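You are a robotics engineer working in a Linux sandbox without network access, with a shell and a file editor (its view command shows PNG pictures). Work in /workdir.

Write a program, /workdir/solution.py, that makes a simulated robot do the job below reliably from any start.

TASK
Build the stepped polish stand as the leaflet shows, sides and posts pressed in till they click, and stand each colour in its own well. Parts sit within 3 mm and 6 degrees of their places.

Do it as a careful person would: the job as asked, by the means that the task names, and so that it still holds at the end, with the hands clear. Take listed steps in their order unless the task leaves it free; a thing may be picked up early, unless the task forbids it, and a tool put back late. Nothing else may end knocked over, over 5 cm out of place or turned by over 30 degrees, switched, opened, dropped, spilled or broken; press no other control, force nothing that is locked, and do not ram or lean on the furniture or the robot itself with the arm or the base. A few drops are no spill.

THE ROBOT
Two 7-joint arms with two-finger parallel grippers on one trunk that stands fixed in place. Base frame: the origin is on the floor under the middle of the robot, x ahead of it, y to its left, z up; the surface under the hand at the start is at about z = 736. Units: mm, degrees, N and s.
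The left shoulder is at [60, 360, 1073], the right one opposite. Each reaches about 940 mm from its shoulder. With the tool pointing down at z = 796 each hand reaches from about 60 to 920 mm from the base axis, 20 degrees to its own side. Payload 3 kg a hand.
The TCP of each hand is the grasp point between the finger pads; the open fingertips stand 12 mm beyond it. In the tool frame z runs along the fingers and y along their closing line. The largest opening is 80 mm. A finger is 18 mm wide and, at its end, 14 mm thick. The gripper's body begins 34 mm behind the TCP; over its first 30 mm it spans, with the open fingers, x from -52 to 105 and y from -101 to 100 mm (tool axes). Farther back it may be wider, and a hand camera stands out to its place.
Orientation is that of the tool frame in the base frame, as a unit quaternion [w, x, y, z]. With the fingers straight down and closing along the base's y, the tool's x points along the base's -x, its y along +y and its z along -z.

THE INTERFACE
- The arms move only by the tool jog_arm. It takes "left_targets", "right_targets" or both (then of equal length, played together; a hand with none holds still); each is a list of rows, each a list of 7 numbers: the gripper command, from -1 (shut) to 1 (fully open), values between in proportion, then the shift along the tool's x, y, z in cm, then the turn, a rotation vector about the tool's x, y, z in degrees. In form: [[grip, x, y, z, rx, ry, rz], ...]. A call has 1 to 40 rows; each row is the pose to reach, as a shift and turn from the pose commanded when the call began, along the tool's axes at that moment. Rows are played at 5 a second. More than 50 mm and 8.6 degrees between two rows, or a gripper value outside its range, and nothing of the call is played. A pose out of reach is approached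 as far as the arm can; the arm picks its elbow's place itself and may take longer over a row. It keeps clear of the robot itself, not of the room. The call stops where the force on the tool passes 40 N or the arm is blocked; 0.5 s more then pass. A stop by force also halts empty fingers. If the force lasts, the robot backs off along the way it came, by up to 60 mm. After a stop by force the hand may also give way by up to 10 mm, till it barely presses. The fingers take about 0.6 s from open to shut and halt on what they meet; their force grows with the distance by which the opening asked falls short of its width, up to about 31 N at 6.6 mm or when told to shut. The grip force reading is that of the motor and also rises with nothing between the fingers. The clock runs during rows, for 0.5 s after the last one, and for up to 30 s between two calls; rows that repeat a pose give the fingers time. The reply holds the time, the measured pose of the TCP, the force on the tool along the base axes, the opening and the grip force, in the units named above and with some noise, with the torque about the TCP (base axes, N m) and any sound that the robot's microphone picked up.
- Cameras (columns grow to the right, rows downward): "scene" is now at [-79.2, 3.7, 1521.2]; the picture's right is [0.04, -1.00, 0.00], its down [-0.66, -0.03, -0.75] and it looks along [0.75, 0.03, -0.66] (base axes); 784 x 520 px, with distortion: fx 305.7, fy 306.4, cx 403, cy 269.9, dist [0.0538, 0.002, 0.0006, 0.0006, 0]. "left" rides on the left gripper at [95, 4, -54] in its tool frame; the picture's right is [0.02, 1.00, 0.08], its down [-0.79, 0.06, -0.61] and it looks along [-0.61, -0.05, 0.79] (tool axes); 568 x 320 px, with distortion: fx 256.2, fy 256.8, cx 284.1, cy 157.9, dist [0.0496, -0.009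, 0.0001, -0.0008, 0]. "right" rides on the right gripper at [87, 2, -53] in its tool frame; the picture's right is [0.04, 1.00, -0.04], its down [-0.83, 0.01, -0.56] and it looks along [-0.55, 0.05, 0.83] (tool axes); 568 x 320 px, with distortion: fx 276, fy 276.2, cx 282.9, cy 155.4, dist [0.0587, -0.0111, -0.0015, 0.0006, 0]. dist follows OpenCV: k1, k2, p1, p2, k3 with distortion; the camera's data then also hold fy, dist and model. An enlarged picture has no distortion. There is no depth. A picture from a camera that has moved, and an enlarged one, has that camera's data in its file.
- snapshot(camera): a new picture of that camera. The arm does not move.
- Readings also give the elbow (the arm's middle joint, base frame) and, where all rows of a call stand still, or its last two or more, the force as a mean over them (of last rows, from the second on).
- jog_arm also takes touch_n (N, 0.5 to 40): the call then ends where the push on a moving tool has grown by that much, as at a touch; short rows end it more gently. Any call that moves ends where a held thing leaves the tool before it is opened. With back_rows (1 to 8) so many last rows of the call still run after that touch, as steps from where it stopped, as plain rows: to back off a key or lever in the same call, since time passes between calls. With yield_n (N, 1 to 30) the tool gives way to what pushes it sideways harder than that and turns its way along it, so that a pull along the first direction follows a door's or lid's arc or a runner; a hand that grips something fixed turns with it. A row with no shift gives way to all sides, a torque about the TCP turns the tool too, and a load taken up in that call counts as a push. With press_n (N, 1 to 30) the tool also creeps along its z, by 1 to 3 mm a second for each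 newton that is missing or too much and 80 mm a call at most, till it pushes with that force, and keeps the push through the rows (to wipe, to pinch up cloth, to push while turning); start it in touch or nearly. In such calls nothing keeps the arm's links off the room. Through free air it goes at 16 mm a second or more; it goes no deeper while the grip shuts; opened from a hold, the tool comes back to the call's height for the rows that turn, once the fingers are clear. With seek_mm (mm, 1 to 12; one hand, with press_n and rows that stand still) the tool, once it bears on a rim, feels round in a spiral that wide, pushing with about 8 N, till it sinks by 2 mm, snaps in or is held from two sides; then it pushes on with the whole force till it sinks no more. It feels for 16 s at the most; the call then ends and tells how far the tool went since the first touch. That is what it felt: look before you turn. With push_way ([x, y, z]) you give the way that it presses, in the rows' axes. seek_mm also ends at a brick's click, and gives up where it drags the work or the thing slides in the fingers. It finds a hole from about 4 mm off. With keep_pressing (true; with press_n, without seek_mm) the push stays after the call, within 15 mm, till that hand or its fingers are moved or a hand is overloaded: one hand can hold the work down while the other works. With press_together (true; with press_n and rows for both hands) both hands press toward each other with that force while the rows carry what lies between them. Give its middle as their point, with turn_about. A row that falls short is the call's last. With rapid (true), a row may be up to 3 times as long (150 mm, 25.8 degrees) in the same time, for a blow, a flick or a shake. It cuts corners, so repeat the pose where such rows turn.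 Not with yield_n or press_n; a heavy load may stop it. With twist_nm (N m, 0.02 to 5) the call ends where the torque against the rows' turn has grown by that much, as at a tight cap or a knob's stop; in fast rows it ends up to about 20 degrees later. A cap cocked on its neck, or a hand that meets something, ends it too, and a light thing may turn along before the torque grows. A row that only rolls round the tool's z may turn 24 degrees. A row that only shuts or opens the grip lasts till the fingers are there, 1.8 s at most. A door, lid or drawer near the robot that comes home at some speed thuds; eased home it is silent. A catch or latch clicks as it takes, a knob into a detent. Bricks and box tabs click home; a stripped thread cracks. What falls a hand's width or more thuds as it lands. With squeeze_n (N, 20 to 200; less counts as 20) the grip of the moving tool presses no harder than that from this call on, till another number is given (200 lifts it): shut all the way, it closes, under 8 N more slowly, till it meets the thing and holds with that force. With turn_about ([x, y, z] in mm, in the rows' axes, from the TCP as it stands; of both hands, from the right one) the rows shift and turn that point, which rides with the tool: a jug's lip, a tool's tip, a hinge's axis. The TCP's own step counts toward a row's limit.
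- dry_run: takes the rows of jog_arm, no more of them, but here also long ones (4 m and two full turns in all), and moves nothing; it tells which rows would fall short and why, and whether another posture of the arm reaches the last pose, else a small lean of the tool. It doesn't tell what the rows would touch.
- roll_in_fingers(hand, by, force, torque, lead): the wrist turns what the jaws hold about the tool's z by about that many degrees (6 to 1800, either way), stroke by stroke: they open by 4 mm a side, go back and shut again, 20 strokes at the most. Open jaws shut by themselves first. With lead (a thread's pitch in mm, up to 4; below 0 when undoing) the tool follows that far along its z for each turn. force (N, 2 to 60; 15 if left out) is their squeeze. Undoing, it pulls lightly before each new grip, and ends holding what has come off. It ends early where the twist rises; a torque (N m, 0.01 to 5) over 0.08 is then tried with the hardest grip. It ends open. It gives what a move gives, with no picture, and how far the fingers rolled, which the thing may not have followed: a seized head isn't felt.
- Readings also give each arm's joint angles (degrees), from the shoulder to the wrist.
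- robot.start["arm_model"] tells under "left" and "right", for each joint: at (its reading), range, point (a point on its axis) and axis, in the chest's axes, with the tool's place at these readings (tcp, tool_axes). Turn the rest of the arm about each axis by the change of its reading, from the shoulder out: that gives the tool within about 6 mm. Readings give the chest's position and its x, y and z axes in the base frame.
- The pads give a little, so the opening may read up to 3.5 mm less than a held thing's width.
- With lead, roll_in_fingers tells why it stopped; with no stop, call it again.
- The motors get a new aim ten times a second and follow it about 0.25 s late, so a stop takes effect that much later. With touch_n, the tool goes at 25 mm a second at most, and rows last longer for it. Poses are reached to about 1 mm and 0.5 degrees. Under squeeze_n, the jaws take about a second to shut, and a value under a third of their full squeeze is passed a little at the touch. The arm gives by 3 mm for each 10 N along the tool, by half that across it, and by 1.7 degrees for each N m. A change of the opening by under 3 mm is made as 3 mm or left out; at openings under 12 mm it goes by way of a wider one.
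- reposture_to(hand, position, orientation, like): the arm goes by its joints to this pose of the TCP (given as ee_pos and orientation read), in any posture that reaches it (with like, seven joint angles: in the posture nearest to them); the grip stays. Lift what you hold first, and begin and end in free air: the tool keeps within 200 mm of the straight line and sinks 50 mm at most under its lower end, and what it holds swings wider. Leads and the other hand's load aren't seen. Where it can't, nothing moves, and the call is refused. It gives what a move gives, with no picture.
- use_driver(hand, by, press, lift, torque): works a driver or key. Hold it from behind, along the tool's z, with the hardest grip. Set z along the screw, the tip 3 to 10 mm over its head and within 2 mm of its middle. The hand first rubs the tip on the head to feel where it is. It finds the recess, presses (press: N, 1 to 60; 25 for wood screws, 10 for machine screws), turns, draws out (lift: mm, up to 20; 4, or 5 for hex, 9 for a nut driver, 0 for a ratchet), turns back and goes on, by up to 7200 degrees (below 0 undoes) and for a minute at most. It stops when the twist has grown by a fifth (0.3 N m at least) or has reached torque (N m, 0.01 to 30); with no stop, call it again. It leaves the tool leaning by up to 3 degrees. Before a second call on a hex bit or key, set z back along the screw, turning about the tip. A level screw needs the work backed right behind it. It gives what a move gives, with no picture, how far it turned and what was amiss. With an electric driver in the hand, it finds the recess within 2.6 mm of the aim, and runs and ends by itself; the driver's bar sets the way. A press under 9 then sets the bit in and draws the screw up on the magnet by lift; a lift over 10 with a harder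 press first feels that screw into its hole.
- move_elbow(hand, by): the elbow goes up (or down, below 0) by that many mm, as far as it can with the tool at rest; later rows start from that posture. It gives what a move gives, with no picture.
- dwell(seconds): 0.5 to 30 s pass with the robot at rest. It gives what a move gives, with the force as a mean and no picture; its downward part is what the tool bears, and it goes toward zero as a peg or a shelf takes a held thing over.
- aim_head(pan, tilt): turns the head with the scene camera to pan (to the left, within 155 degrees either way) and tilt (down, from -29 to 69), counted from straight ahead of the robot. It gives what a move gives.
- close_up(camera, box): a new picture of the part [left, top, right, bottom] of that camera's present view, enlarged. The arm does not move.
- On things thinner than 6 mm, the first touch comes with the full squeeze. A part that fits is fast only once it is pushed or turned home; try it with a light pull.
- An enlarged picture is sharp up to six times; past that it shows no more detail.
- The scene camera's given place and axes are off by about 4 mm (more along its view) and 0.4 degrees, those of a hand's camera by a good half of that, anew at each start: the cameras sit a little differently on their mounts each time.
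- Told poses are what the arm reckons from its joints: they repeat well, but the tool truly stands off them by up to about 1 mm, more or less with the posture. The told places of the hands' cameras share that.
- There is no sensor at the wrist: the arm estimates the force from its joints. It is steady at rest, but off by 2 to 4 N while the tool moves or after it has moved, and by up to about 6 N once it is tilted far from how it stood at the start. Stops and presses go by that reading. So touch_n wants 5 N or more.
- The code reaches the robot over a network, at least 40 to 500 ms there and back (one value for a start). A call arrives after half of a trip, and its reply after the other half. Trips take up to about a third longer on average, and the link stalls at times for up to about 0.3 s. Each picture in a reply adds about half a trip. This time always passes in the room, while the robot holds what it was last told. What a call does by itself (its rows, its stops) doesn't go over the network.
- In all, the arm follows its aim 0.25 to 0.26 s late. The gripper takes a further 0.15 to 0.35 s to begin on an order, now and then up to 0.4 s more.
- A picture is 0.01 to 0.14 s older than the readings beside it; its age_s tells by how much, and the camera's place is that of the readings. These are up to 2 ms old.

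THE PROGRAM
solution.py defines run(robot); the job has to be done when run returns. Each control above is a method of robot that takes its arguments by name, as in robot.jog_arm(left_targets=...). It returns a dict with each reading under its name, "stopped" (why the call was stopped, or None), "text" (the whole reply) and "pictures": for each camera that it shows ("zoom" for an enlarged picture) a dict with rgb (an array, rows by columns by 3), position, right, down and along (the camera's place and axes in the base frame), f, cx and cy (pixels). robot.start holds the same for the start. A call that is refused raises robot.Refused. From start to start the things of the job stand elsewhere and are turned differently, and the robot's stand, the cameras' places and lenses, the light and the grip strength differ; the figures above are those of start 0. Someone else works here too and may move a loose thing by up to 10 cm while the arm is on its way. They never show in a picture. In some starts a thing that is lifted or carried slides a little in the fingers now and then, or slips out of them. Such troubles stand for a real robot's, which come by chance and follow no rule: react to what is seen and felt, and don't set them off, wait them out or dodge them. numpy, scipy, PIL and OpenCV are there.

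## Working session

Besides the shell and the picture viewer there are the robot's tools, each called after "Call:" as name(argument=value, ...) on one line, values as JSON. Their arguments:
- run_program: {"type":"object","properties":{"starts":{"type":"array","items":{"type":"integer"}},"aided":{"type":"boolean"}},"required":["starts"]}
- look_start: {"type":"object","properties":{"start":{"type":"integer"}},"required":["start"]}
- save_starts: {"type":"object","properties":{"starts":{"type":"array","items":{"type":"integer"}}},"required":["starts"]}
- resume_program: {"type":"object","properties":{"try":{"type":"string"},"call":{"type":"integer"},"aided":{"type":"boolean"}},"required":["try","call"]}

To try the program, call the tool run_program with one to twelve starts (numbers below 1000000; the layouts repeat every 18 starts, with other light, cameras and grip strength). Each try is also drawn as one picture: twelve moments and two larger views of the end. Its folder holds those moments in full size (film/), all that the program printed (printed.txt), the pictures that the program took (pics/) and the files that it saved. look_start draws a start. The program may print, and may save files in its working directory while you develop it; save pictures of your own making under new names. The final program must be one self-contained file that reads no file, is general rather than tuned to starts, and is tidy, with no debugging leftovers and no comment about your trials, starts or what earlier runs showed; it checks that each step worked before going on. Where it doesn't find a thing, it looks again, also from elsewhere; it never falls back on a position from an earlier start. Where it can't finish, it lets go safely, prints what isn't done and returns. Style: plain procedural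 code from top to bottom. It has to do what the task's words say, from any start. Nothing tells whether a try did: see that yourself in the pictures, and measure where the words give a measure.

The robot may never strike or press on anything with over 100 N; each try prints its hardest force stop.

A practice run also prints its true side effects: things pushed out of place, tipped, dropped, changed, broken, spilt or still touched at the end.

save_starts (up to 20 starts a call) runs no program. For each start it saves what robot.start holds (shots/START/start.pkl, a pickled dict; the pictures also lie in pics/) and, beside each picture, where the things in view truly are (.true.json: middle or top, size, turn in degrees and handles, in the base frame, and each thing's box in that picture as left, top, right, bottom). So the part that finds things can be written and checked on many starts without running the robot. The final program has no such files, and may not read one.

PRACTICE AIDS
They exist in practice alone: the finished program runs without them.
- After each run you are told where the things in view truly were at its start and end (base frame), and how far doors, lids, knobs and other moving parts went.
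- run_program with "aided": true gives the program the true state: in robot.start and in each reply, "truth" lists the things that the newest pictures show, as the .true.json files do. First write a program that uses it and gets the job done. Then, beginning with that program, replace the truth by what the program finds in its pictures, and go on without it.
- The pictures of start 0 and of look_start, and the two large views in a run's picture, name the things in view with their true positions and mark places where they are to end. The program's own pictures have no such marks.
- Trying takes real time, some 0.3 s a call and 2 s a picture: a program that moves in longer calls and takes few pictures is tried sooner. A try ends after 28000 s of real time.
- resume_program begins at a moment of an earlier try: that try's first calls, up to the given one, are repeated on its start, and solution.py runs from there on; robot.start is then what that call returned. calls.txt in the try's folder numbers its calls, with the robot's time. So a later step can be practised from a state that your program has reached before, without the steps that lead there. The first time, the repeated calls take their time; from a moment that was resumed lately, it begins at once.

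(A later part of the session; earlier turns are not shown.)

```bash
cd /workdir/dev; cat src/d_survey.py; cat t62.py
```

```text
# ---------------------------------------------------------------- the stand and its places

KIT = {'ledge': 3, 'sign': 1, 'bottle': 12, 'side': 2, 'post': 2}
CLICKS = ('side', 'post')


def leaflet_steps():
    """The places to fill, as one list for each step of the leaflet."""
    def slot(name, kind, *offset, on=None):
        return Record(name=name, kind=kind, offset=np.array(offset, float), on=on, part=None,
                      colour=None)

    ends, tiers = (('left', 1), ('right', -1)), ('bottom', 'middle', 'top')
    sides = [slot(end + ' side', 'side', GROOVE_X, s * GROOVE_Y, SEAT_FLOOR) for end, s in ends]
    posts = [slot(end + ' post', 'post', SOCKET_X, s * SOCKET_Y, SEAT_FLOOR) for end, s in ends]
    sign = [slot('sign', 'sign', SOCKET_X, 0, SEAT_FLOOR + FORK_FLOOR)]
    ledges = [slot(tier + ' ledge', 'ledge', GROOVE_X + x, 0, SEAT_FLOOR + z)
              for tier, (x, z) in zip(tiers, STEPS)]
    rows = [[slot('bottle %d of the %s' % (k + 1, ledge.name), 'bottle', 0, y, WELL_FLOOR, on=ledge)
             for k, y in enumerate(WELLS_Y)] for ledge in ledges[::-1]]
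    return [sides, posts, sign, ledges] + rows


def seat_of(slot):
    return (slot.on.part if slot.on else job.base).T @ shift(slot.offset * job.scale)


def stand():
    return [job.base] + [part for part in job.parts if part.placed]


def loose(kinds=KIT):
    return [part for part in job.parts if part.kind in kinds and not part.placed]


def missing(kind):
    return KIT[kind] - sum(part.kind == kind for part in job.parts)


def empty(slots):
    return [slot for slot in slots if slot.part is None]


def upright(part):
    return part.T[2, 2] > 0.99


def on_mat(x, y, z=0.0):
    return apply(job.mat, np.array([x, y, z]))


# ---------------------------------------------------------------- getting to know the work

# The rounds of a search: whether fallen parts are looked for, and the further looks that each
# hand takes for it, as a place on its half of the mat and the hand's roll.
SEARCHES = ((False, ((0, 270, 30), (40, 250, 125))),
            (True, ((40, 40, 100), (-130, 270, 125), (-130, 60, 70), (0, 120, -80))),
            (True, ()))


def look_at(hand, point, roll, height):
    park(OTHER[hand])
    travel(hand, viewpoint(hand, point, -roll * OWN_SIDE[hand], height), 80)
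    return snapshot(hand)


def get_bearings():
    """Find the base and the leaflet, and calibrate the three cameras on the base."""
    park_both()
    job.parts, job.wide = [], snapshot('scene')
    job.base, view = find_base(job.wide)
    if job.base is None:
        pan, tilt = job.robot.start['head pan, tilt'] + job.random.uniform((-20, -10), (20, 10))
        job.reply = job.robot.aim_head(pan=float(pan), tilt=float(tilt))
        raise Setback('the base was not found')
    job.parts, job.mat = [job.base], job.base.T
    look_at_leaflet()
    views = [look_at(hand, on_mat(0, 0), roll, 240) for hand in HANDS for roll in (115, -75)]
    if calibrate(job.base, [view] + views) < 0.7:
        raise Setback('the pictures of the base do not agree')
    job.mat = job.base.T
    job.grasps = {kind: grasps_of(kind) for kind in KIT}


def colour_of(part, points, views):
    """The colour that the head's camera sees at points of a part; None if they are hidden."""
    for view in views:
        pixels = project(view, points)
        seen = in_picture(view, pixels) & ~hidden(points, view, part)
        if view.camera == 'scene' and seen.mean() > 0.6:
            return np.median(view.image[cells(view, pixels[seen])], 0)
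    return None


def disc(radius):
    return np.vstack([ring(0, 0, share * radius, 10)[:, :3] for share in (0.3, 0.65, 1)])


def look_at_leaflet():
    """Find the leaflet, and note the colour that its view from above shows in each well."""
    park_both()
    view = close_up(job.wide, np.array([on_mat(130, -370), on_mat(130, 370), on_mat(420, 0, 280)]))
    job.parts = [part for part in job.parts if part.kind != 'leaflet']
    leaflet = find_leaflet(view)
    if leaflet is None:
        raise Setback('the leaflet was not found')
    job.parts.append(leaflet)
    for slot in job.slots:
        if slot.on and slot.colour is None and len(job.parts) > 2:
            x, y, _ = (slot.on.offset + slot.offset + disc(5)).T
            slot.colour = colour_of(leaflet, apply(leaflet.T, on_chart(x, y)), [view])


def look_from_head():
    """Close pictures of the mat's middle, right and left, with the hands out of the way."""
    park_both()
    return [close_up(job.wide, apply(job.mat, grid((-185, 100), (y - 170, y + 170), (0, 225))))
            for y in (0, -270, 270)]


def follow_stand(views):
    """Bring the stand's pose up to date, also if it has been moved."""
    known = job.base.T
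    score = refit(stand(), views)
    if score < 0.55:
        near = [shifted(known @ turn(Z, yaw), (120, 120, 0), 5) for yaw in range(-30, 31, 3)]
        carry_along(stand(), best_poses('base', np.concatenate(near), views[0], 5, 1)[0])
        score = refit(stand(), views)
    note('stand from head', score, step_between(known, job.base.T))
    if score < 0.45:
        carry_along(stand(), known)
        raise Setback('the stand was not found')


def is_seated(slot, view):
    """Fit a placed part to the picture, and tell whether that shows it in its seat."""
    part, seat = slot.part, seat_of(slot)
    if part.kind == 'sign':  # it can lie anywhere along its forks
        along = np.array([seat @ shift(0, y, 0) for y in range(-30, 31)])
        seat = best_poses('sign', along, view, 1.2, 1)[0]
    part.T = seat
    fit([part], [view], seat, (1, 1, 0.5, 0.5, 0.5, 0.5))
    score = support([part], [view])  #D
    distance, angle = apart(seat, part.T)
    if view.camera != 'scene' or distance > 1.2 or score < 0.5 or part.kind == 'sign': note('after', score, step_between(seat_of(slot), part.T), view.camera, slot.name)  #D
    return distance < 2.5 and angle < 5 and not refuted([part], [view], 0.65)


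def check_stand(view):
    """Whether every placed part is seen in its seat, by the head or else by a hand.

    If not, the last one that was placed of them counts as loose again; it may hide the others.
    """
    bearers = [slot.on for slot in job.slots if slot.part]
    doubted = [slot for slot in job.slots if slot.part and slot.kind not in CLICKS
               and slot not in bearers and not is_seated(slot, view)]
    if doubted:
        hand = min(HANDS, key=lambda hand: np.linalg.norm(job.base.T[:3, 3] - SHOULDER[hand]))
        view = look_at(hand, job.base.T[:3, 3] + 70 * Z, -45, 210)
        look_at_stand(view)
        doubted = [slot for slot in doubted if not is_seated(slot, view)]
    if doubted:
        slot = max(doubted, key=lambda slot: slot.filled_at)
        note('UNSEATED', slot.name, len(doubted))
        slot.part.placed, slot.part = False, None
    return not doubted


def search(views):
    """Forget the loose parts that have left their places, and look for all that is missing."""
    held = job.held and job.held.part
    job.parts = [part for part in job.parts
                 if part not in loose() or part is held or not is_gone(part, views)]
    for fallen, lookouts in SEARCHES:
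        if not any(map(missing, KIT)):
            break
        views = views + [look_at(hand, on_mat(x, y * OWN_SIDE[hand]), roll, 260) for hand in HANDS
                         if not held or hand != job.held.hand for x, y, roll in lookouts]
        for kind in filter(missing, KIT):
            find(kind, views, fallen)
        note('missing', {kind: missing(kind) for kind in KIT if missing(kind)})


def survey():
    """Bring all that is known of the table up to date."""
    views = look_from_head()
    follow_stand(views)
    search(views)
    while not (job.held or any(map(missing, KIT)) or check_stand(views[0])):
        search(views)
    for bottle in loose(['bottle']):
        if bottle.colour is None and upright(bottle):
            top = apply(bottle.T, (disc(6) + CAP_TOP * Z) * job.scale)
            bottle.colour = colour_of(bottle, top, views)
    job.floor, job.disturbed = job.mat[2, 3] - 9, False


def shades(things):
    """Tinge and lightness of the things' colours, each against that of all; nan if not seen."""
    logs = np.log([[np.nan] * 3 if thing.colour is None else thing.colour + 12 for thing in things])
    logs -= np.nanmean(logs, 0)
    light = logs.mean(1, keepdims=True)
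    return np.c_[(logs - light) / np.nanstd(logs - light), light / np.nanstd(light)]


def parts_for(slot):
    """The loose parts that belong in a place."""
    if slot.kind != 'bottle':
        return loose([slot.kind])
    wells = [well for well in job.slots if well.kind == 'bottle']
    bottles = [part for part in job.parts if part.kind == 'bottle']
    unlike = np.nan_to_num(((shades(wells)[:, None] - shades(bottles)) ** 2).sum(-1))
    unlike -= 1000 * np.array([[well.part is bottle for bottle in bottles] for well in wells])
    return [bottles[b] for w, b in zip(*linear_sum_assignment(unlike))
            if wells[w] is slot and bottles[b].colour is not None]


def begin(robot):
    vars(job).clear()
    job.robot, job.reply, job.pan = robot, robot.start, robot.start['head pan, tilt'][0]
    job.correction = {camera: np.eye(4) for camera in CAMERAS}
    job.offset = {camera: np.zeros(3) for camera in CAMERAS}
    job.aim = {hand: tool_pose(hand) for hand in HANDS}
    job.opening = {hand: 80.0 for hand in HANDS}
    job.mount = {hand: inverse(tool_pose(hand)) @ camera_pose(robot.start['pictures'][hand])
                 for hand in HANDS}
    job.parts, job.tried, job.attempts, job.scale, job.clicked = [], [], [], 1.0, False
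    job.held = job.way_back = job.base = job.grasps = None
    job.random, job.steps = np.random.default_rng(0), leaflet_steps()
    job.slots = sum(job.steps, [])
    job.floor = 940  # nothing on the table is taller; the table itself once the parts are known
from env import *
G=Log('033_start207'); G.restore(G.pics.index(30))
views=[G.view(G.pics.index(n)) for n in (16,17,18,20,22,25,27)]
P=lambda g:(step_between(job.mat,g.T).round(1),round(support([g],views),2),[round(support([g],[v]),2) for v in views])
for g in sorted(upright_guesses('post',views),key=lambda g:-support([g],views))[:4]: print('guess',*P(g))
for yaw in range(0,180,15):
    g=new_part('post',job.mat@shift(40,-351,0)@turn(Z,yaw)); refit([g],views); a=P(g); fit_freely(g,views); print(yaw,a[0][[0,1,5]],a[1],'free',*P(g)[:2])
```

```bash
cd /workdir/dev; cat src/f_work.py
```

```text
# ---------------------------------------------------------------- moving a part

PROBES = 20
PROBE_SPACING = {'side': (0.35, 0.4), 'post': (0.8, 0.35), 'sign': (0, 0.9), 'ledge': (0.9, 0.7),
                 'bottle': (1, 0.7)}  # along the finger pads, and along their closing line


def steer(hand, goal, point, **options):
    """Go slowly to a pose, and correct by the readings until a point that rides along is there."""
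    move(hand, goal, 5, **options)
    for _ in range(3):
        off = point - apply(tool_pose(hand) @ inverse(goal), point)
        note('steer', off)
        if max(abs(off) * (1, 1, 0.4)) < 0.3:
            break
        move(hand, shift(np.maximum(0.75 * off, (-9, -9, -1))) @ job.aim[hand], **options)


def lower(hand, by, pace):
    """Lower the hand's aim by so much; gives how far the hand stays behind."""
    height = tool_pose(hand)[2, 3]
    move(hand, shift(-by * Z) @ job.aim[hand], pace)
    note('lower', by, 'lag', tool_pose(hand)[2, 3] - height + by, job.reply[hand + '_force'], [l for l in job.reply['text'].split('\n') if 'heard' in l])
    return tool_pose(hand)[2, 3] - height + by


def grip(part, grasp, goal):
    """Go the last way to a grasp, and close the fingers on the part."""
    hand = grasp.hand
    steer(hand, goal, goal[:3, 3], touch_n=9)
    if grasp.pinch and not job.held:  # feel for what the part lies on
        lower(hand, -0.3 - lower(hand, 5, 1), 3)
    set_fingers(hand, 0)
    slack = step_between(goal, tool_pose(hand)) * (1, 0, 1, 0, 1, 0)  # the jaws centre the rest
    note('gap', finger_gap(hand), grasp.width, 'slack', slack, job.reply[hand + '_force'])
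    if abs(finger_gap(hand) - grasp.width) > 3:
        raise Setback('the fingers did not close on the ' + part.kind)
    hold = grasp.T @ from_step(slack)
    job.held = Record(**dict(vars(grasp), part=part, T=hold, gripped=hold))


def take_hold(plan):
    part, hand = plan.part, plan.grasp.hand
    expected, hold = part.T, plan.take.spin @ plan.grasp.T
    job.tried.append(expected @ hold)
    travel(hand, plan.way_in @ expected @ hold, plan.take.opening)
    if wrist_turned_over(hand):
        raise Setback('the %s wrist has turned over' % hand)
    view = snapshot(hand)
    for other in loose():
        if other is not part and apart(other.T, expected)[0] < 170 and is_gone(other, [view]):
            raise Setback('a %s is no longer where it was' % other.kind)
    score = refit([part], [view], 0.3)
    note('pick look', score, step_between(expected, part.T))
    if score < 0.55 or apart(expected, part.T)[0] > 6:
        if not part.placed:
            job.parts.remove(part)
        raise Setback('the %s does not lie as expected' % part.kind)
    if (part.kind == 'post' or not upright(part)) and turn_aright(part, [view]):
        raise Setback('the %s lies the other way round' % part.kind)
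    job.way_back = hand, plan.way_in @ part.T @ hold, plan.take.opening
    move(hand, plan.way_in @ part.T @ hold)
    grip(part, plan.grasp, part.T @ hold)
    job.tried.pop()


def slip_guesses(views):
    """Likely poses for the held part if it has slid or turned between the fingers."""
    held, tool = job.held, tool_pose(job.held.hand)
    down = tool[2, :3] * (-1, 0, -1)
    slides = shifted(shift(10 * down), (16, 0, 16), 2)
    turns = np.array([turn(Y, angle) for angle in range(-90, 91, 2)])
    poses = (tool @ slides[:, None] @ turns @ inverse(held.gripped)).reshape(-1, 4, 4)
    for samples, keep in ((20, 1500), (60, 300)):
        poses = poses[np.argsort(-agreement(held.part.kind, poses, views, 2.5, samples))[:keep]]
    plain = [tool @ shift(by * down) @ turn(Y, angle) @ inverse(held.gripped)
             for by in range(0, 28, 3) for angle in (-5, 0, 5)]
    return [held.part.T] + plain + distinct(poses, 4, 8)


def held_merit(views):
    """How credible the held part's pose is, by the pictures and by how far it has gone astray."""
    part, tool = job.held.part, tool_pose(job.held.hand)
    known, (x, y, z) = part.T, (part.T @ job.held.gripped - tool)[:3, 3]
    merit = -0.7 * (np.hypot(x, y) + max(z, 0)) - 0.3 * apart(known @ job.held.gripped, tool)[1]
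    for view, error in zip(views, (0.35, 1)):  # what each camera itself may be off by
        fit([part], [view], tool, [error] * 3 + [0.2] * 3, (0.5 + 2 * error, 0.5 + error, 0.8))
        hits, shown = edges_confirmed([part], [view], tool[:3, 1])
        part.T, merit = known, merit + hits - 0.5 * shown
    return merit


def look_in_hand():
    """See how the held part lies in the fingers, from the hand and from the head.

    Gives the hand's view, and the distance and the angle by which the part has slipped.
    """
    held, part, tool = job.held, job.held.part, tool_pose(job.held.hand)
    views = [snapshot(held.hand), close_up(job.wide, points_of(part.kind, part.T))]
    guesses, before = slip_guesses(views), held.T
    part.T = tool @ inverse(held.gripped)
    fit([part], views[:1], tool, (0.5, 0.3, 0.5, 0.15, 0.5, 0.15), (2, 1.2, 0.8, 0.8))
    results = [(held_merit(views) + 7, part.T)]
    note('in hand', *[x for v in views for h, s in [edges_confirmed([part], [v], tool[:3, 1])] for x in (h / (s + 0.1), s)])
    for part.T in guesses:
        fit([part], views, tool, (2, 0.3, 2, 0.15, 2, 0.15))
        results.append((held_merit(views), part.T))
    part.T = max(results, key=lambda result: result[0])[1]
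    note('   slip', np.array([results[0][0], max(r[0] for r in results[1:])]), step_between(tool, part.T @ held.gripped), 'foot', step_between(tool @ inverse(held.gripped), part.T)[:3])
    held.T = inverse(part.T) @ tool
    return (views[0], *apart(before, held.T))


def look_at_stand(view):
    """Bring the stand's pose up to date, as this hand sees it, and the calibration with it."""
    known = job.base.T
    score = refit(stand(), [view], 0.3)
    if score < 0.45:
        raise Setback('the stand is no longer where it was')
    moved = step_between(known, job.base.T)
    carry_along(stand(), known @ from_step(moved * (abs(moved) > (1.2, 1.2, 9, 9, 9, 0.35))))
    job.doubt[:6, :6] += np.diag(np.square([0.3, 0.3, 0, 0, 0, 0.06]) + moved ** 2 / 2)
    sight = Record(parts=stand(), view=view, shift=np.zeros(3), spread=[0.01, 0.01, 0.2])
    adjust(stand(), [sight])
    note('stand', score, moved[[0, 1, 2, 5]], step_between(job.mat, job.base.T)[[0, 1, 2, 5]], job.offset[view.camera], job.scale * 100)


def settle(by):
    """Lower the held part by about so much, until it rests on something."""
    hand, lag = job.held.hand, 0
    for _ in range(int(by / 3.5) + 8):
        lag = max(lag, 0) + lower(hand, 3.5, 1.8)
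        if lag > 1.8:
            lower(hand, 0.6 - lag, 3)
            return
    raise Setback('the %s finds nothing to rest on' % job.held.part.kind)


def goes_in(hand, tool, foot):
    """Try the held part in its place, from a pose that has its foot just over the rim.

    A side is tipped so that its front corner goes in first, well inside the groove. That corner
    is drawn to the groove's end before the side is levelled.
    """
    part, entry = job.held.part, tool
    if part.kind == 'side':
        corner = foot @ shift(-70.3 * job.scale, 0, 0)
        entry = corner @ shift(3, 0, 0) @ turn(Y, -2.5) @ inverse(corner) @ tool
        foot = corner
    steer(hand, entry, foot[:3, 3], touch_n=9)
    lag = lower(hand, 5.5, 1)
    if lag < 1.5 and part.kind == 'side':
        overdrawn = shift(-1.7 * foot[:3, 0])
        level = job.aim[hand] @ inverse(entry) @ tool
        move(hand, overdrawn @ shift(-3 * foot[:3, 0]) @ job.aim[hand], 1.5)
        note('slid', job.reply[hand + '_force'], step_between(foot, part.T))
        play(hand, between(job.aim[hand], overdrawn @ level, 1, 0.5) + [level])
        lag = tool_pose(hand)[2, 3] - tool[2, 3] + 5.5
        note('level', lag, job.reply[hand + '_force'], step_between(foot, part.T))
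    return lag < 1.5 and lag + lower(hand, 3.5, 1.5) < 2.5


def thread_in(target):
    """Feel the held part past the rim of its place with light touches, and take it to the seat."""
    hand, kind, seated = job.held.hand, job.held.part.kind, target @ job.held.T
    depth, axes = DEPTH[kind] * job.scale, np.c_[np.cross(seated[:3, 1], Z), seated[:3, 1]]
    move(hand, shift(max(depth + 6, (job.aim[hand] - seated)[2, 3] - 6) * Z) @ seated, 6, touch_n=9)
    for k in range(PROBES):
        spiral = turn(Z, 137.5 * k)[:2, 0] * PROBE_SPACING[kind] * k ** 0.5
        above = shift(axes @ spiral + (depth + 2) * Z)
        if goes_in(hand, above @ seated, above @ target):
            note('IN', kind, k, step_between(target, job.held.part.T))
            settle(depth - 7)
            return
        lower(hand, (job.aim[hand] - seated)[2, 3] - depth - 14, 4)
    raise Setback('the %s does not go in' % kind)


def press_home():
    """Press harder by stages, giving way sideways, until the part clicks; then ease off."""
    hand = job.held.hand
    seated, at_rest = job.aim[hand], np.array(job.reply[hand + '_force'])
    for by in (5, 4, 3, 3, 3, 3, 2, 2, 2):
        force = job.reply[hand + '_force'] - at_rest
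        if job.clicked or force[2] > 31:
            break
        move(hand, shift(0.15 * force[0], 0.15 * force[1], -by) @ job.aim[hand], 2)
        note('press', job.reply[hand + '_force'] - at_rest, job.clicked)
    move(hand, seated, 4)
    if not job.clicked:
        raise Setback('the %s did not click' % job.held.part.kind)


def let_go(plan):
    hand = plan.grasp.hand
    job.held, job.way_back = None, (hand, plan.way_out @ job.aim[hand], plan.put.opening)
    back_off()


def put_in_seat(plan, view):
    """Take the held part into its seat. If it won't go, it is to be set down and gripped anew."""
    held, slot = job.held, plan.slot
    look_at_stand(view)
    if slot.on:
        fit([slot.on.part], [view], slot.on.part.T, (0.3, 0.3, 0, 0, 0, 0.2), (1.2, 0.8))
    job.clicked = held.seats = False
    try:
        thread_in(seat_of(slot) @ plan.put.spin)
        if slot.kind in CLICKS:
            press_home()
    except Setback:
        note('MISFIT', __import__('sys').exc_info()[1])
        back_off()
        job.disturbed = True
        return
    held.part.T = seat_of(slot)
    let_go(plan)
    check_seat(held.part, slot, snapshot(held.hand))


def place(plan):
    held, target = job.held, plan.target @ plan.put.spin
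    travel(held.hand, hover_over(held.part.kind, plan.target, target @ held.T))
    view, _, angle = look_in_hand()
    if angle > (3 if plan.slot else 8):  # the planned way no longer suits the hold
        note('TURNED', angle)
        held.seats, job.disturbed = False, True
        return
    job.way_back = held.hand, job.aim[held.hand], plan.put.opening
    if plan.slot:
        put_in_seat(plan, view)
    else:
        height = max(6, (job.aim[held.hand] - target @ held.T)[2, 3] - 10)
        move(held.hand, shift(height * Z) @ target @ held.T, 6)
        settle(height)
        held.part.T = target
        let_go(plan)


def check_seat(part, slot, view):
    part.placed, slot.part, slot.filled_at = True, part, job.reply['time_s']
    look_at_stand(view)
    seated = is_seated(slot, view)
    part.T = seat_of(slot)
    if not seated:
        raise Setback('the %s does not look seated' % slot.name)


def hand_over(plan):
    part, giver, heir = plan.part, job.held, plan.heir
    travel(giver.hand, plan.target @ giver.T)
    if max(look_in_hand()[1:]) > 4:  # the planned way no longer suits the hold
        note('TURNED')
        return
    ready, opening = part.T @ heir.T @ WITHDRAWN, heir.opening + 4
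    travel(heir.hand, ready, opening)
    job.way_back = heir.hand, ready, opening
    move(heir.hand, part.T @ heir.T @ shift(0, 0, -50))
    views = [snapshot(hand) for hand in HANDS]
    before = part.T  #D
    score = fit([part], views, part.T @ giver.T, (1, 1, 1, 1, 1, 1))
    note('meet look', score, step_between(before @ heir.T, part.T @ heir.T))
    if score < 0.45:
        raise Setback('the %s is not held as expected' % part.kind)
    giver.T = inverse(part.T) @ tool_pose(giver.hand)
    grip(part, heir, part.T @ heir.T)
    job.way_back = giver.hand, job.aim[giver.hand] @ WITHDRAWN, plan.put.opening
    back_off()
    park(giver.hand)


def back_off():
    """Draw a hand that is among the parts back into the clear."""
    if job.way_back:
        (hand, goal, opening), job.way_back = job.way_back, None
        if not job.held or job.held.hand != hand:
            set_fingers(hand, opening)
        move(hand, goal, 6)


def transfer(plan):
    g = plan.grasp  #D
    note('PLAN', plan.slot.name if plan.slot else ('pass ' if plan.heir else 'stage ') + plan.part.kind, g.hand, 'cost', plan.cost, 'at', g.T[:3, 3], 'tilt', np.degrees(np.arcsin(np.clip(g.T[2, 0], -1, 1))), 'w', g.width, plan.heir and plan.heir.T[:3, 3])
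    if not job.held:
        take_hold(plan)
        move(plan.grasp.hand, shift(LIFT * Z) @ job.aim[plan.grasp.hand], 5)
        job.way_back = None
    if plan.heir:
        hand_over(plan)
    else:
        place(plan)


# ---------------------------------------------------------------- the job

PATIENCE = 20  # transfers and setbacks in a row that may fill no place


def raise_hands():
    back_off()
    for hand in HANDS:
        if wrist_turned_over(hand):
            right_wrist(hand)
        rise = job.floor + 250 - job.aim[hand][2, 3]
        if job.grasps and rise > 10:
            travel(hand, drawn_in(hand, shift(rise * Z) @ job.aim[hand], 60))


def take_stock():
    """Survey the table, and slide the sign along in its forks until it is seen in the middle."""
    (slot,) = job.steps[2]
    for allowed in (1.2, 1.6, 2, 2.4):
        survey()
        off = step_between(slot.part.T, seat_of(slot))[1] if slot.part and not job.held else 0
        if abs(off) < allowed:
            return
        plan = choose(direct(slot.part, slot, obstacles(slot.part)))
        note('SLIDE', off, plan and plan.cost)
        if plan:
            take_hold(plan)
            goal = shift(off * job.base.T[:3, 1]) @ tool_pose(plan.grasp.hand)
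            steer(plan.grasp.hand, goal, goal[:3, 3])
            let_go(plan)
    raise Setback('the sign is not in the middle')


def have_patience():
    """Count one more attempt; False once too many have gone by without progress."""
    job.attempts.append(len(empty(job.slots)))
    return job.attempts.count(job.attempts[-1]) < PATIENCE


def build():
    """Take stock and go on from there, until a last look shows every part in its place."""
    raise_hands()
    if job.grasps is None:
        get_bearings()
        note('scale', job.scale * 100)
    take_stock()
    while empty(job.slots):
        if any(slot.on and slot.colour is None for slot in job.slots):
            look_at_leaflet()
        plan = next_transfer()
        if not have_patience():
            raise Setback('the work does not get on')
        transfer(plan)
        if plan.part.placed:
            job.tried = []
        job.disturbed |= (plan.grasp.pinch or plan.slot in job.steps[2] or not empty(job.slots)
                          or plan.part.kind == 'bottle' and plan.part.colour is None)
        if job.disturbed and not job.held:
            take_stock()
        elif winding(plan.grasp.hand) > 100 and not job.held:
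            park(plan.grasp.hand)
    park_both()


def give_up():
    """Set down what is held and take the hands away, as far as that can be done."""
    def set_down():
        plan = job.held and (choose(set_downs(job.held.part)) or choose(lay_downs(job.held.part)))
        if plan:
            transfer(plan)

    for action in (raise_hands, set_down, raise_hands, park_both):
        try:
            action()
        except (Setback, job.robot.Refused) as setback:
            print('While letting go:', setback)


def run(robot):
    begin(robot)
    while have_patience():
        try:
            build()
            return
        except (Setback, robot.Refused) as setback:
            note('SETBACK', setback)
            print('Setback:', setback)
    give_up()
    for slot in empty(job.slots):
        print('Not done: the ' + slot.name)
```

```bash
cd /workdir/dev; cat src/c_motion.py
```

```text
# ---------------------------------------------------------------- the arms: reach and room

SHOULDER = {'left': np.array([60.0, 360, 1073]), 'right': np.array([60.0, -360, 1073])}
OWN_SIDE = {'left': 1, 'right': -1}
OTHER = {'left': 'right', 'right': 'left'}
DOWN = turn(Y, 180)
AMPLE = 25  # more room than this is not looked for
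SAG = 24  # room kept under a carried part, should it slide in the fingers


class Setback(Exception):
    """A step did not go as planned; it may be tried again."""


def wrist_of(hand, T):
    """Where the last link ends, and where the wrist is when it points at the shoulder."""
    link = T[:3, 3] - 207 * T[:3, 2]
    inward = SHOULDER[hand] - link
    return link, link + 88 * unit(inward - (inward @ T[:3, 2]) * T[:3, 2])


def spare_reach(hand, T):
    return 719 - np.linalg.norm(wrist_of(hand, T)[1] - SHOULDER[hand])


def drawn_in(hand, T, by=0.0):
    """The pose, brought nearer to the shoulder by so much, and further if out of reach."""
    inward = (SHOULDER[hand] - T[:3, 3]) * (1, 1, 0)
    T = shift(np.clip(np.linalg.norm(inward) - 430, 0, by) * unit(inward)) @ T
    return shift(1.1 * max(0, 3 - spare_reach(hand, T)) * unit(inward)) @ T


def attitude(hand, T):
    """The tool's lean from upright, as a rotation vector, and its roll against the arm."""
    lean = unit(np.array([T[1, 2], -T[0, 2], 0])) * np.degrees(np.arccos(np.clip(-T[2, 2], -1, 1)))
    yaw = bearing(-(turn(-lean) @ T)[:3, 0])
    middle = -45 * OWN_SIDE[hand]  # of the last joint's range
    return lean, wrapped(yaw - bearing(T[:3, 3] - SHOULDER[hand]) - middle)


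def from_attitude(hand, position, lean, roll):
    yaw = roll + bearing(position - SHOULDER[hand]) - 45 * OWN_SIDE[hand]
    return shift(position) @ turn(lean) @ turn(Z, yaw) @ DOWN


def wrist_joints(hand, T):
    """The wrist's downward bend, and the last joint's turn from its middle, with the elbow up."""
    reach = wrist_of(hand, T)[1] - SHOULDER[hand]
    length, level = np.linalg.norm(reach), unit(np.cross(Z, reach))
    droop = np.degrees(np.arccos(min(1, (length ** 2 + 393 ** 2 - 327 ** 2) / (786 * length)))) + 12
    bend = np.degrees(np.arcsin(apply(turn(level, droop + 90), reach) @ T[:3, 2] / length))
    forearm = apply(turn(level, droop * min(1, 1.2 - max(0, reach @ T[:3, 2] / length))), reach)
    return bend, wrapped(bearing(-forearm @ T[:3, :3]) + 45 * OWN_SIDE[hand])


def strain(hand, T):
    """How near the arm is to the ends of its range at that pose; inf if beyond them."""
    spare = spare_reach(hand, T)
    if spare < 3:
        return np.inf
    bend, roll = wrist_joints(hand, T)
    if bend < -14 or abs(roll) > 158:
        return np.inf
    return (3 * np.exp(-spare / 20) + (max(0, abs(roll) - 110) / 30) ** 2
            + (max(0, 18 - bend) / 18) ** 2 + max(0, 3 - bend) / 3)


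def pitched(hand, T, by):
    """The pose with the wrist bent further down by so much."""
    level = unit(np.cross(Z, T[:3, 3] - SHOULDER[hand]))
    return shift(T[:3, 3]) @ turn(level, by) @ shift(-T[:3, 3]) @ T


def obstacles(*left_out):
    """Points on all known parts but those given."""
    clouds = [points_of(part.kind, part.T) for part in job.parts if part not in left_out]
    return np.vstack([np.zeros((1, 3))] + clouds)


def headroom(boxes, T):
    """How high the lowest corner of boxes at that pose is over the table."""
    return T[2, 3] + (boxes * T[2, :3]).min(1).sum(1).min() - job.floor


def room_for(boxes, T, cloud):
    """The distance from boxes at that pose to the cloud's points and to the table."""
    local = (cloud - T[:3, 3]) @ T[:3, :3]
    near = ((local > boxes[:, 0].min(0) - AMPLE) & (local < boxes[:, 1].max(0) + AMPLE)).all(1)
    return min(AMPLE, gap_to(boxes, local[near]), headroom(boxes, T))


def load_room(load, T, cloud):
    """The room round a load, which is a kind of part and its pose in the tool."""
    return room_for(boxes_of(load[0]), T @ load[1], cloud)


def clearance(hand, T, opening, cloud, load=None):
    """The room round the hand, the wrist and the load."""
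    boxes = hand_boxes(hand, opening)
    boxes[BODY] += [[-3], [3]]
    link, wrist = wrist_of(hand, T)
    sideways, forearm = np.cross(T[:3, 2], unit(wrist - link)), unit(SHOULDER[hand] - wrist)
    balls = np.array([link, link - 50 * T[:3, 2]] + [wrist + a * sideways + b * forearm
                                                     for a in (-65, 0, 65) for b in (0, 90)])
    squares = (cloud * cloud).sum(1) - 2 * balls @ cloud.T + (balls * balls).sum(1)[:, None]
    room = min(room_for(boxes, T, cloud), headroom(boxes[BODY], T) - 6,
               min(np.sqrt(abs(squares.min())), balls[:, 2].min() - job.floor) - 62)
    return min(room, load_room(load, T, cloud)) if load else room


def between(A, B, distance, angle):
    """Poses on the straight way from A to B, at most so far apart; A itself is left out."""
    step = step_between(A, B)
    length, bend = apart(A, B)
    count = int(np.ceil(max(length / distance, bend / angle, 0.1)))
    return [A @ from_step(step * k / count) for k in range(1, count + 1)]


def swing(hand, A, B):
    """Poses from A to B that roll the way that the last joint allows, and keep the wrist bent."""
    (lean0, roll0), (lean1, roll1) = attitude(hand, A), attitude(hand, B)
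    shares = np.linspace(0, 1, int(max(abs(roll1 - roll0) / 45, apart(A, B)[0] / 120)) + 3)[1:-1]
    poses = [from_attitude(hand, A[:3, 3] + k * (B[:3, 3] - A[:3, 3]), lean0 + k * (lean1 - lean0),
                           roll0 + k * (roll1 - roll0)) for k in shares]
    most = apart(A, B)[0] / 8
    return [pitched(hand, T, np.clip(10 - wrist_joints(hand, T)[0], 0, most)) for T in poses] + [B]


def room_near(ends, T):
    """The most room that can be asked at a pose, given the places and the room at a way's ends."""
    return min(room + 0.06 * max(0, np.linalg.norm(T[:3, 3] - at) - 60) for at, room in ends)


def route(hand, A, B, opening, cloud, load=None):
    """A clear way from A to B, up, in, across, out and down, as a list of legs; or None."""
    ends = [(T[:3, 3], clearance(hand, T, opening, cloud, load) - 1.5) for T in (A, B)]
    low, high = sorted((A[2, 3], B[2, 3]))
    options = itertools.product((0, 35, 70, high - low, 110, 150, 200, 260), *[(0, 70, 160)] * 2)
    best_rise = max(70, high - low) if load else 0
    options = sorted(options, key=lambda o: 2 * abs(o[0] - best_rise) + o[1] + o[2])
    demands = [(22, SAG), (14, SAG), (7, SAG)] + [(7, 0)] * bool(load)
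    for (wanted, sag), (rise, back_a, back_b) in itertools.product(demands, options):
        a, b = (shift(0, 0, max(0, low + rise - T[2, 3])) @ T for T in (A, B))
        inner_a, inner_b = drawn_in(hand, a, back_a), drawn_in(hand, b, back_b)
        legs = [[drawn_in(hand, a)], [inner_a], swing(hand, inner_a, inner_b),
                [drawn_in(hand, b)], [B]]
        corners = [A] + [T for leg in legs for T in leg]
        poses = (T for P, Q in zip(corners, corners[1:]) for T in between(P, Q, 12, 5))
        if all(clearance(hand, T, opening, cloud, load) >= min(wanted, room_near(ends, T))
               and not (load and load_room(load, shift(-sag * Z) @ T, cloud) < 0)
               and spare_reach(hand, T) > 2 for T in poses):
            return [leg for before, leg in zip([[A]] + legs, legs)
                    if len(leg) > 1 or apart(before[-1], leg[0])[0] > 0.01]
    return None


# ---------------------------------------------------------------- the arms: moving

def rows_for(hand, poses, opening):
    """The rows that lead through the poses; their turns go on counting past a half turn."""
    rows, before = [], np.zeros(6)
    for T in poses:
        step = step_between(job.aim[hand], T)
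        if np.linalg.norm(step[3:] - before[3:]) > 180:
            step[3:] -= 360 * unit(step[3:])
        rows.append([min(opening / 40 - 1, 1), *(step[:3] / 10).tolist(), *step[3:].tolist()])
        before = step
    return rows


def in_reach(hand, poses):
    try:
        reply = job.robot.dry_run(**{hand + '_targets': rows_for(hand, poses, job.opening[hand])})
    except job.robot.Refused:
        return False
    return 'fall short' not in reply['text']


def feel_grip():
    """Make sure that a held part is still between the fingers, and bring its pose up to date."""
    held = job.held
    if held and abs(finger_gap(held.hand) - held.width) > 3:
        note('LOST', finger_gap(held.hand), held.width)
        job.held = None
        job.parts.remove(held.part)
        raise Setback('the %s is not in the fingers' % held.part.kind)
    if held:
        held.part.T = tool_pose(held.hand) @ inverse(held.T)


def play(hand, poses, opening=None, **options):
    """Run the hand through poses that lie a row apart."""
    if opening is not None:
        job.opening[hand] = float(opening)
    for first in range(0, len(poses), 40):
        batch = poses[first:first + 40]
        rows = rows_for(hand, batch, job.opening[hand])
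        job.reply = job.robot.jog_arm(**{hand + '_targets': rows}, **options)
        for l in job.reply['text'].split('\n'):  #D
            if 'heard' in l and 'snap' not in l: note('HEARD', l)  #D
        job.clicked |= 'snap' in job.reply['text']
        cut_short = job.reply['stopped'] or 'out of reach' in job.reply['text']
        job.aim[hand] = tool_pose(hand) if cut_short else batch[-1]
        feel_grip()
        if cut_short:
            raise Setback(job.reply['stopped'] or 'the %s arm fell short' % hand)


def move(hand, goal, pace=12, **options):
    """Go straight to a pose, by so many mm a row."""
    play(hand, between(job.aim[hand], goal, pace, min(pace * 2, 8)), **options)


def set_fingers(hand, opening):
    play(hand, [job.aim[hand]], opening)


def follow(hand, legs, opening=None):
    poses = [job.aim[hand]]
    for leg in legs:
        for T in leg:
            poses += between(poses[-1], T, 32, 8)
        poses.append(poses[-1])  # a pause, so that the corner is not cut
    play(hand, poses[1:], opening)
    distance, angle = apart(job.aim[hand], tool_pose(hand))
    if distance > 2 or angle > 1:
        job.aim[hand] = tool_pose(hand)
    if distance > 6 or angle > 3:
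        raise Setback('the %s hand did not arrive' % hand)


def travel(hand, goal, opening=None):
    """Take the hand, with what it holds, to a pose in free air."""
    held = job.held if job.held and job.held.hand == hand else None
    width = finger_gap(hand) if opening is None else opening
    legs = route(hand, job.aim[hand], goal, width, obstacles(held and held.part),
                 held and (held.part.kind, inverse(held.T)))
    if legs is None:
        raise Setback('there is no clear way for the %s hand' % hand)
    follow(hand, legs, opening)


def winding(hand):
    """How far the arm is twisted about itself."""
    return max(map(abs, job.reply[hand + '_joint angles'][0:5:2]))


def wrist_turned_over(hand):
    _, _, _, _, twist, bend, _ = job.reply[hand + '_joint angles']
    return abs(twist) > 80 and bend < -10


def unwind(hand, goal):
    """Go to a pose by the joints, in the arm's easiest posture."""
    x, y, z, w = Rotation.from_matrix(goal[:3, :3]).as_quat().tolist()
    job.reply = job.robot.reposture_to(hand=hand, position=goal[:3, 3].tolist(),
                                       orientation=[w, x, y, z], like=[0, 0, 0, 130, 0, 55, 0])
    note('REPOSTURE', job.reply[hand + '_joint angles'])
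    job.aim[hand] = tool_pose(hand)
    feel_grip()


def right_wrist(hand):
    """Lift a hand as if from the shoulder, which spares its wrist, and turn the wrist back."""
    rise = max(0, SHOULDER[hand][2] - job.aim[hand][2, 3])
    raised = pitched(hand, shift(rise * Z) @ job.aim[hand], -5 - rise / 10)
    move(hand, raised, touch_n=15)
    unwind(hand, drawn_in(hand, pitched(hand, raised, 25 - wrist_joints(hand, raised)[0]), 30))


def park(hand):
    """Take the hand out of the other one's way and the head camera's view, and unwind the arm."""
    outward = shift(SHOULDER[hand]) @ turn(Z, job.pan + 10 * OWN_SIDE[hand])
    goal = outward @ shift(490, 0, -10) @ DOWN
    if apart(job.aim[hand], goal)[0] < 8 and winding(hand) < 100:
        return
    raised = drawn_in(hand, shift((goal - job.aim[hand])[2, 3] * Z) @ job.aim[hand], 100)
    wound_up = winding(hand) > 100
    try:
        travel(hand, raised if wound_up else goal)
    except Setback:  # a twisted arm may fall a little short
        if winding(hand) < 100 or job.reply['stopped'] or job.aim[hand][2, 3] < goal[2, 3] - 70:
            raise
    if wound_up or winding(hand) > 55:
        unwind(hand, goal)


def park_both():
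    for hand in sorted(HANDS, key=lambda hand: job.aim[hand][2, 3]):
        park(hand)


def viewpoint(hand, point, roll, height):
    """A pose, that high over a point, from which the hand's camera looks at it."""
    outward = unit((point - SHOULDER[hand]) * (1, 1, 0))
    T = from_attitude(hand, point + height * Z, 18 * np.cross(outward, Z), roll)
    camera = T @ job.mount[hand]
    aimed_at = camera[:3, 3] + camera[:3, 2] * (point[2] - camera[2, 3]) / camera[2, 2]
    return drawn_in(hand, drawn_in(hand, shift(point - aimed_at) @ T), 15)
```

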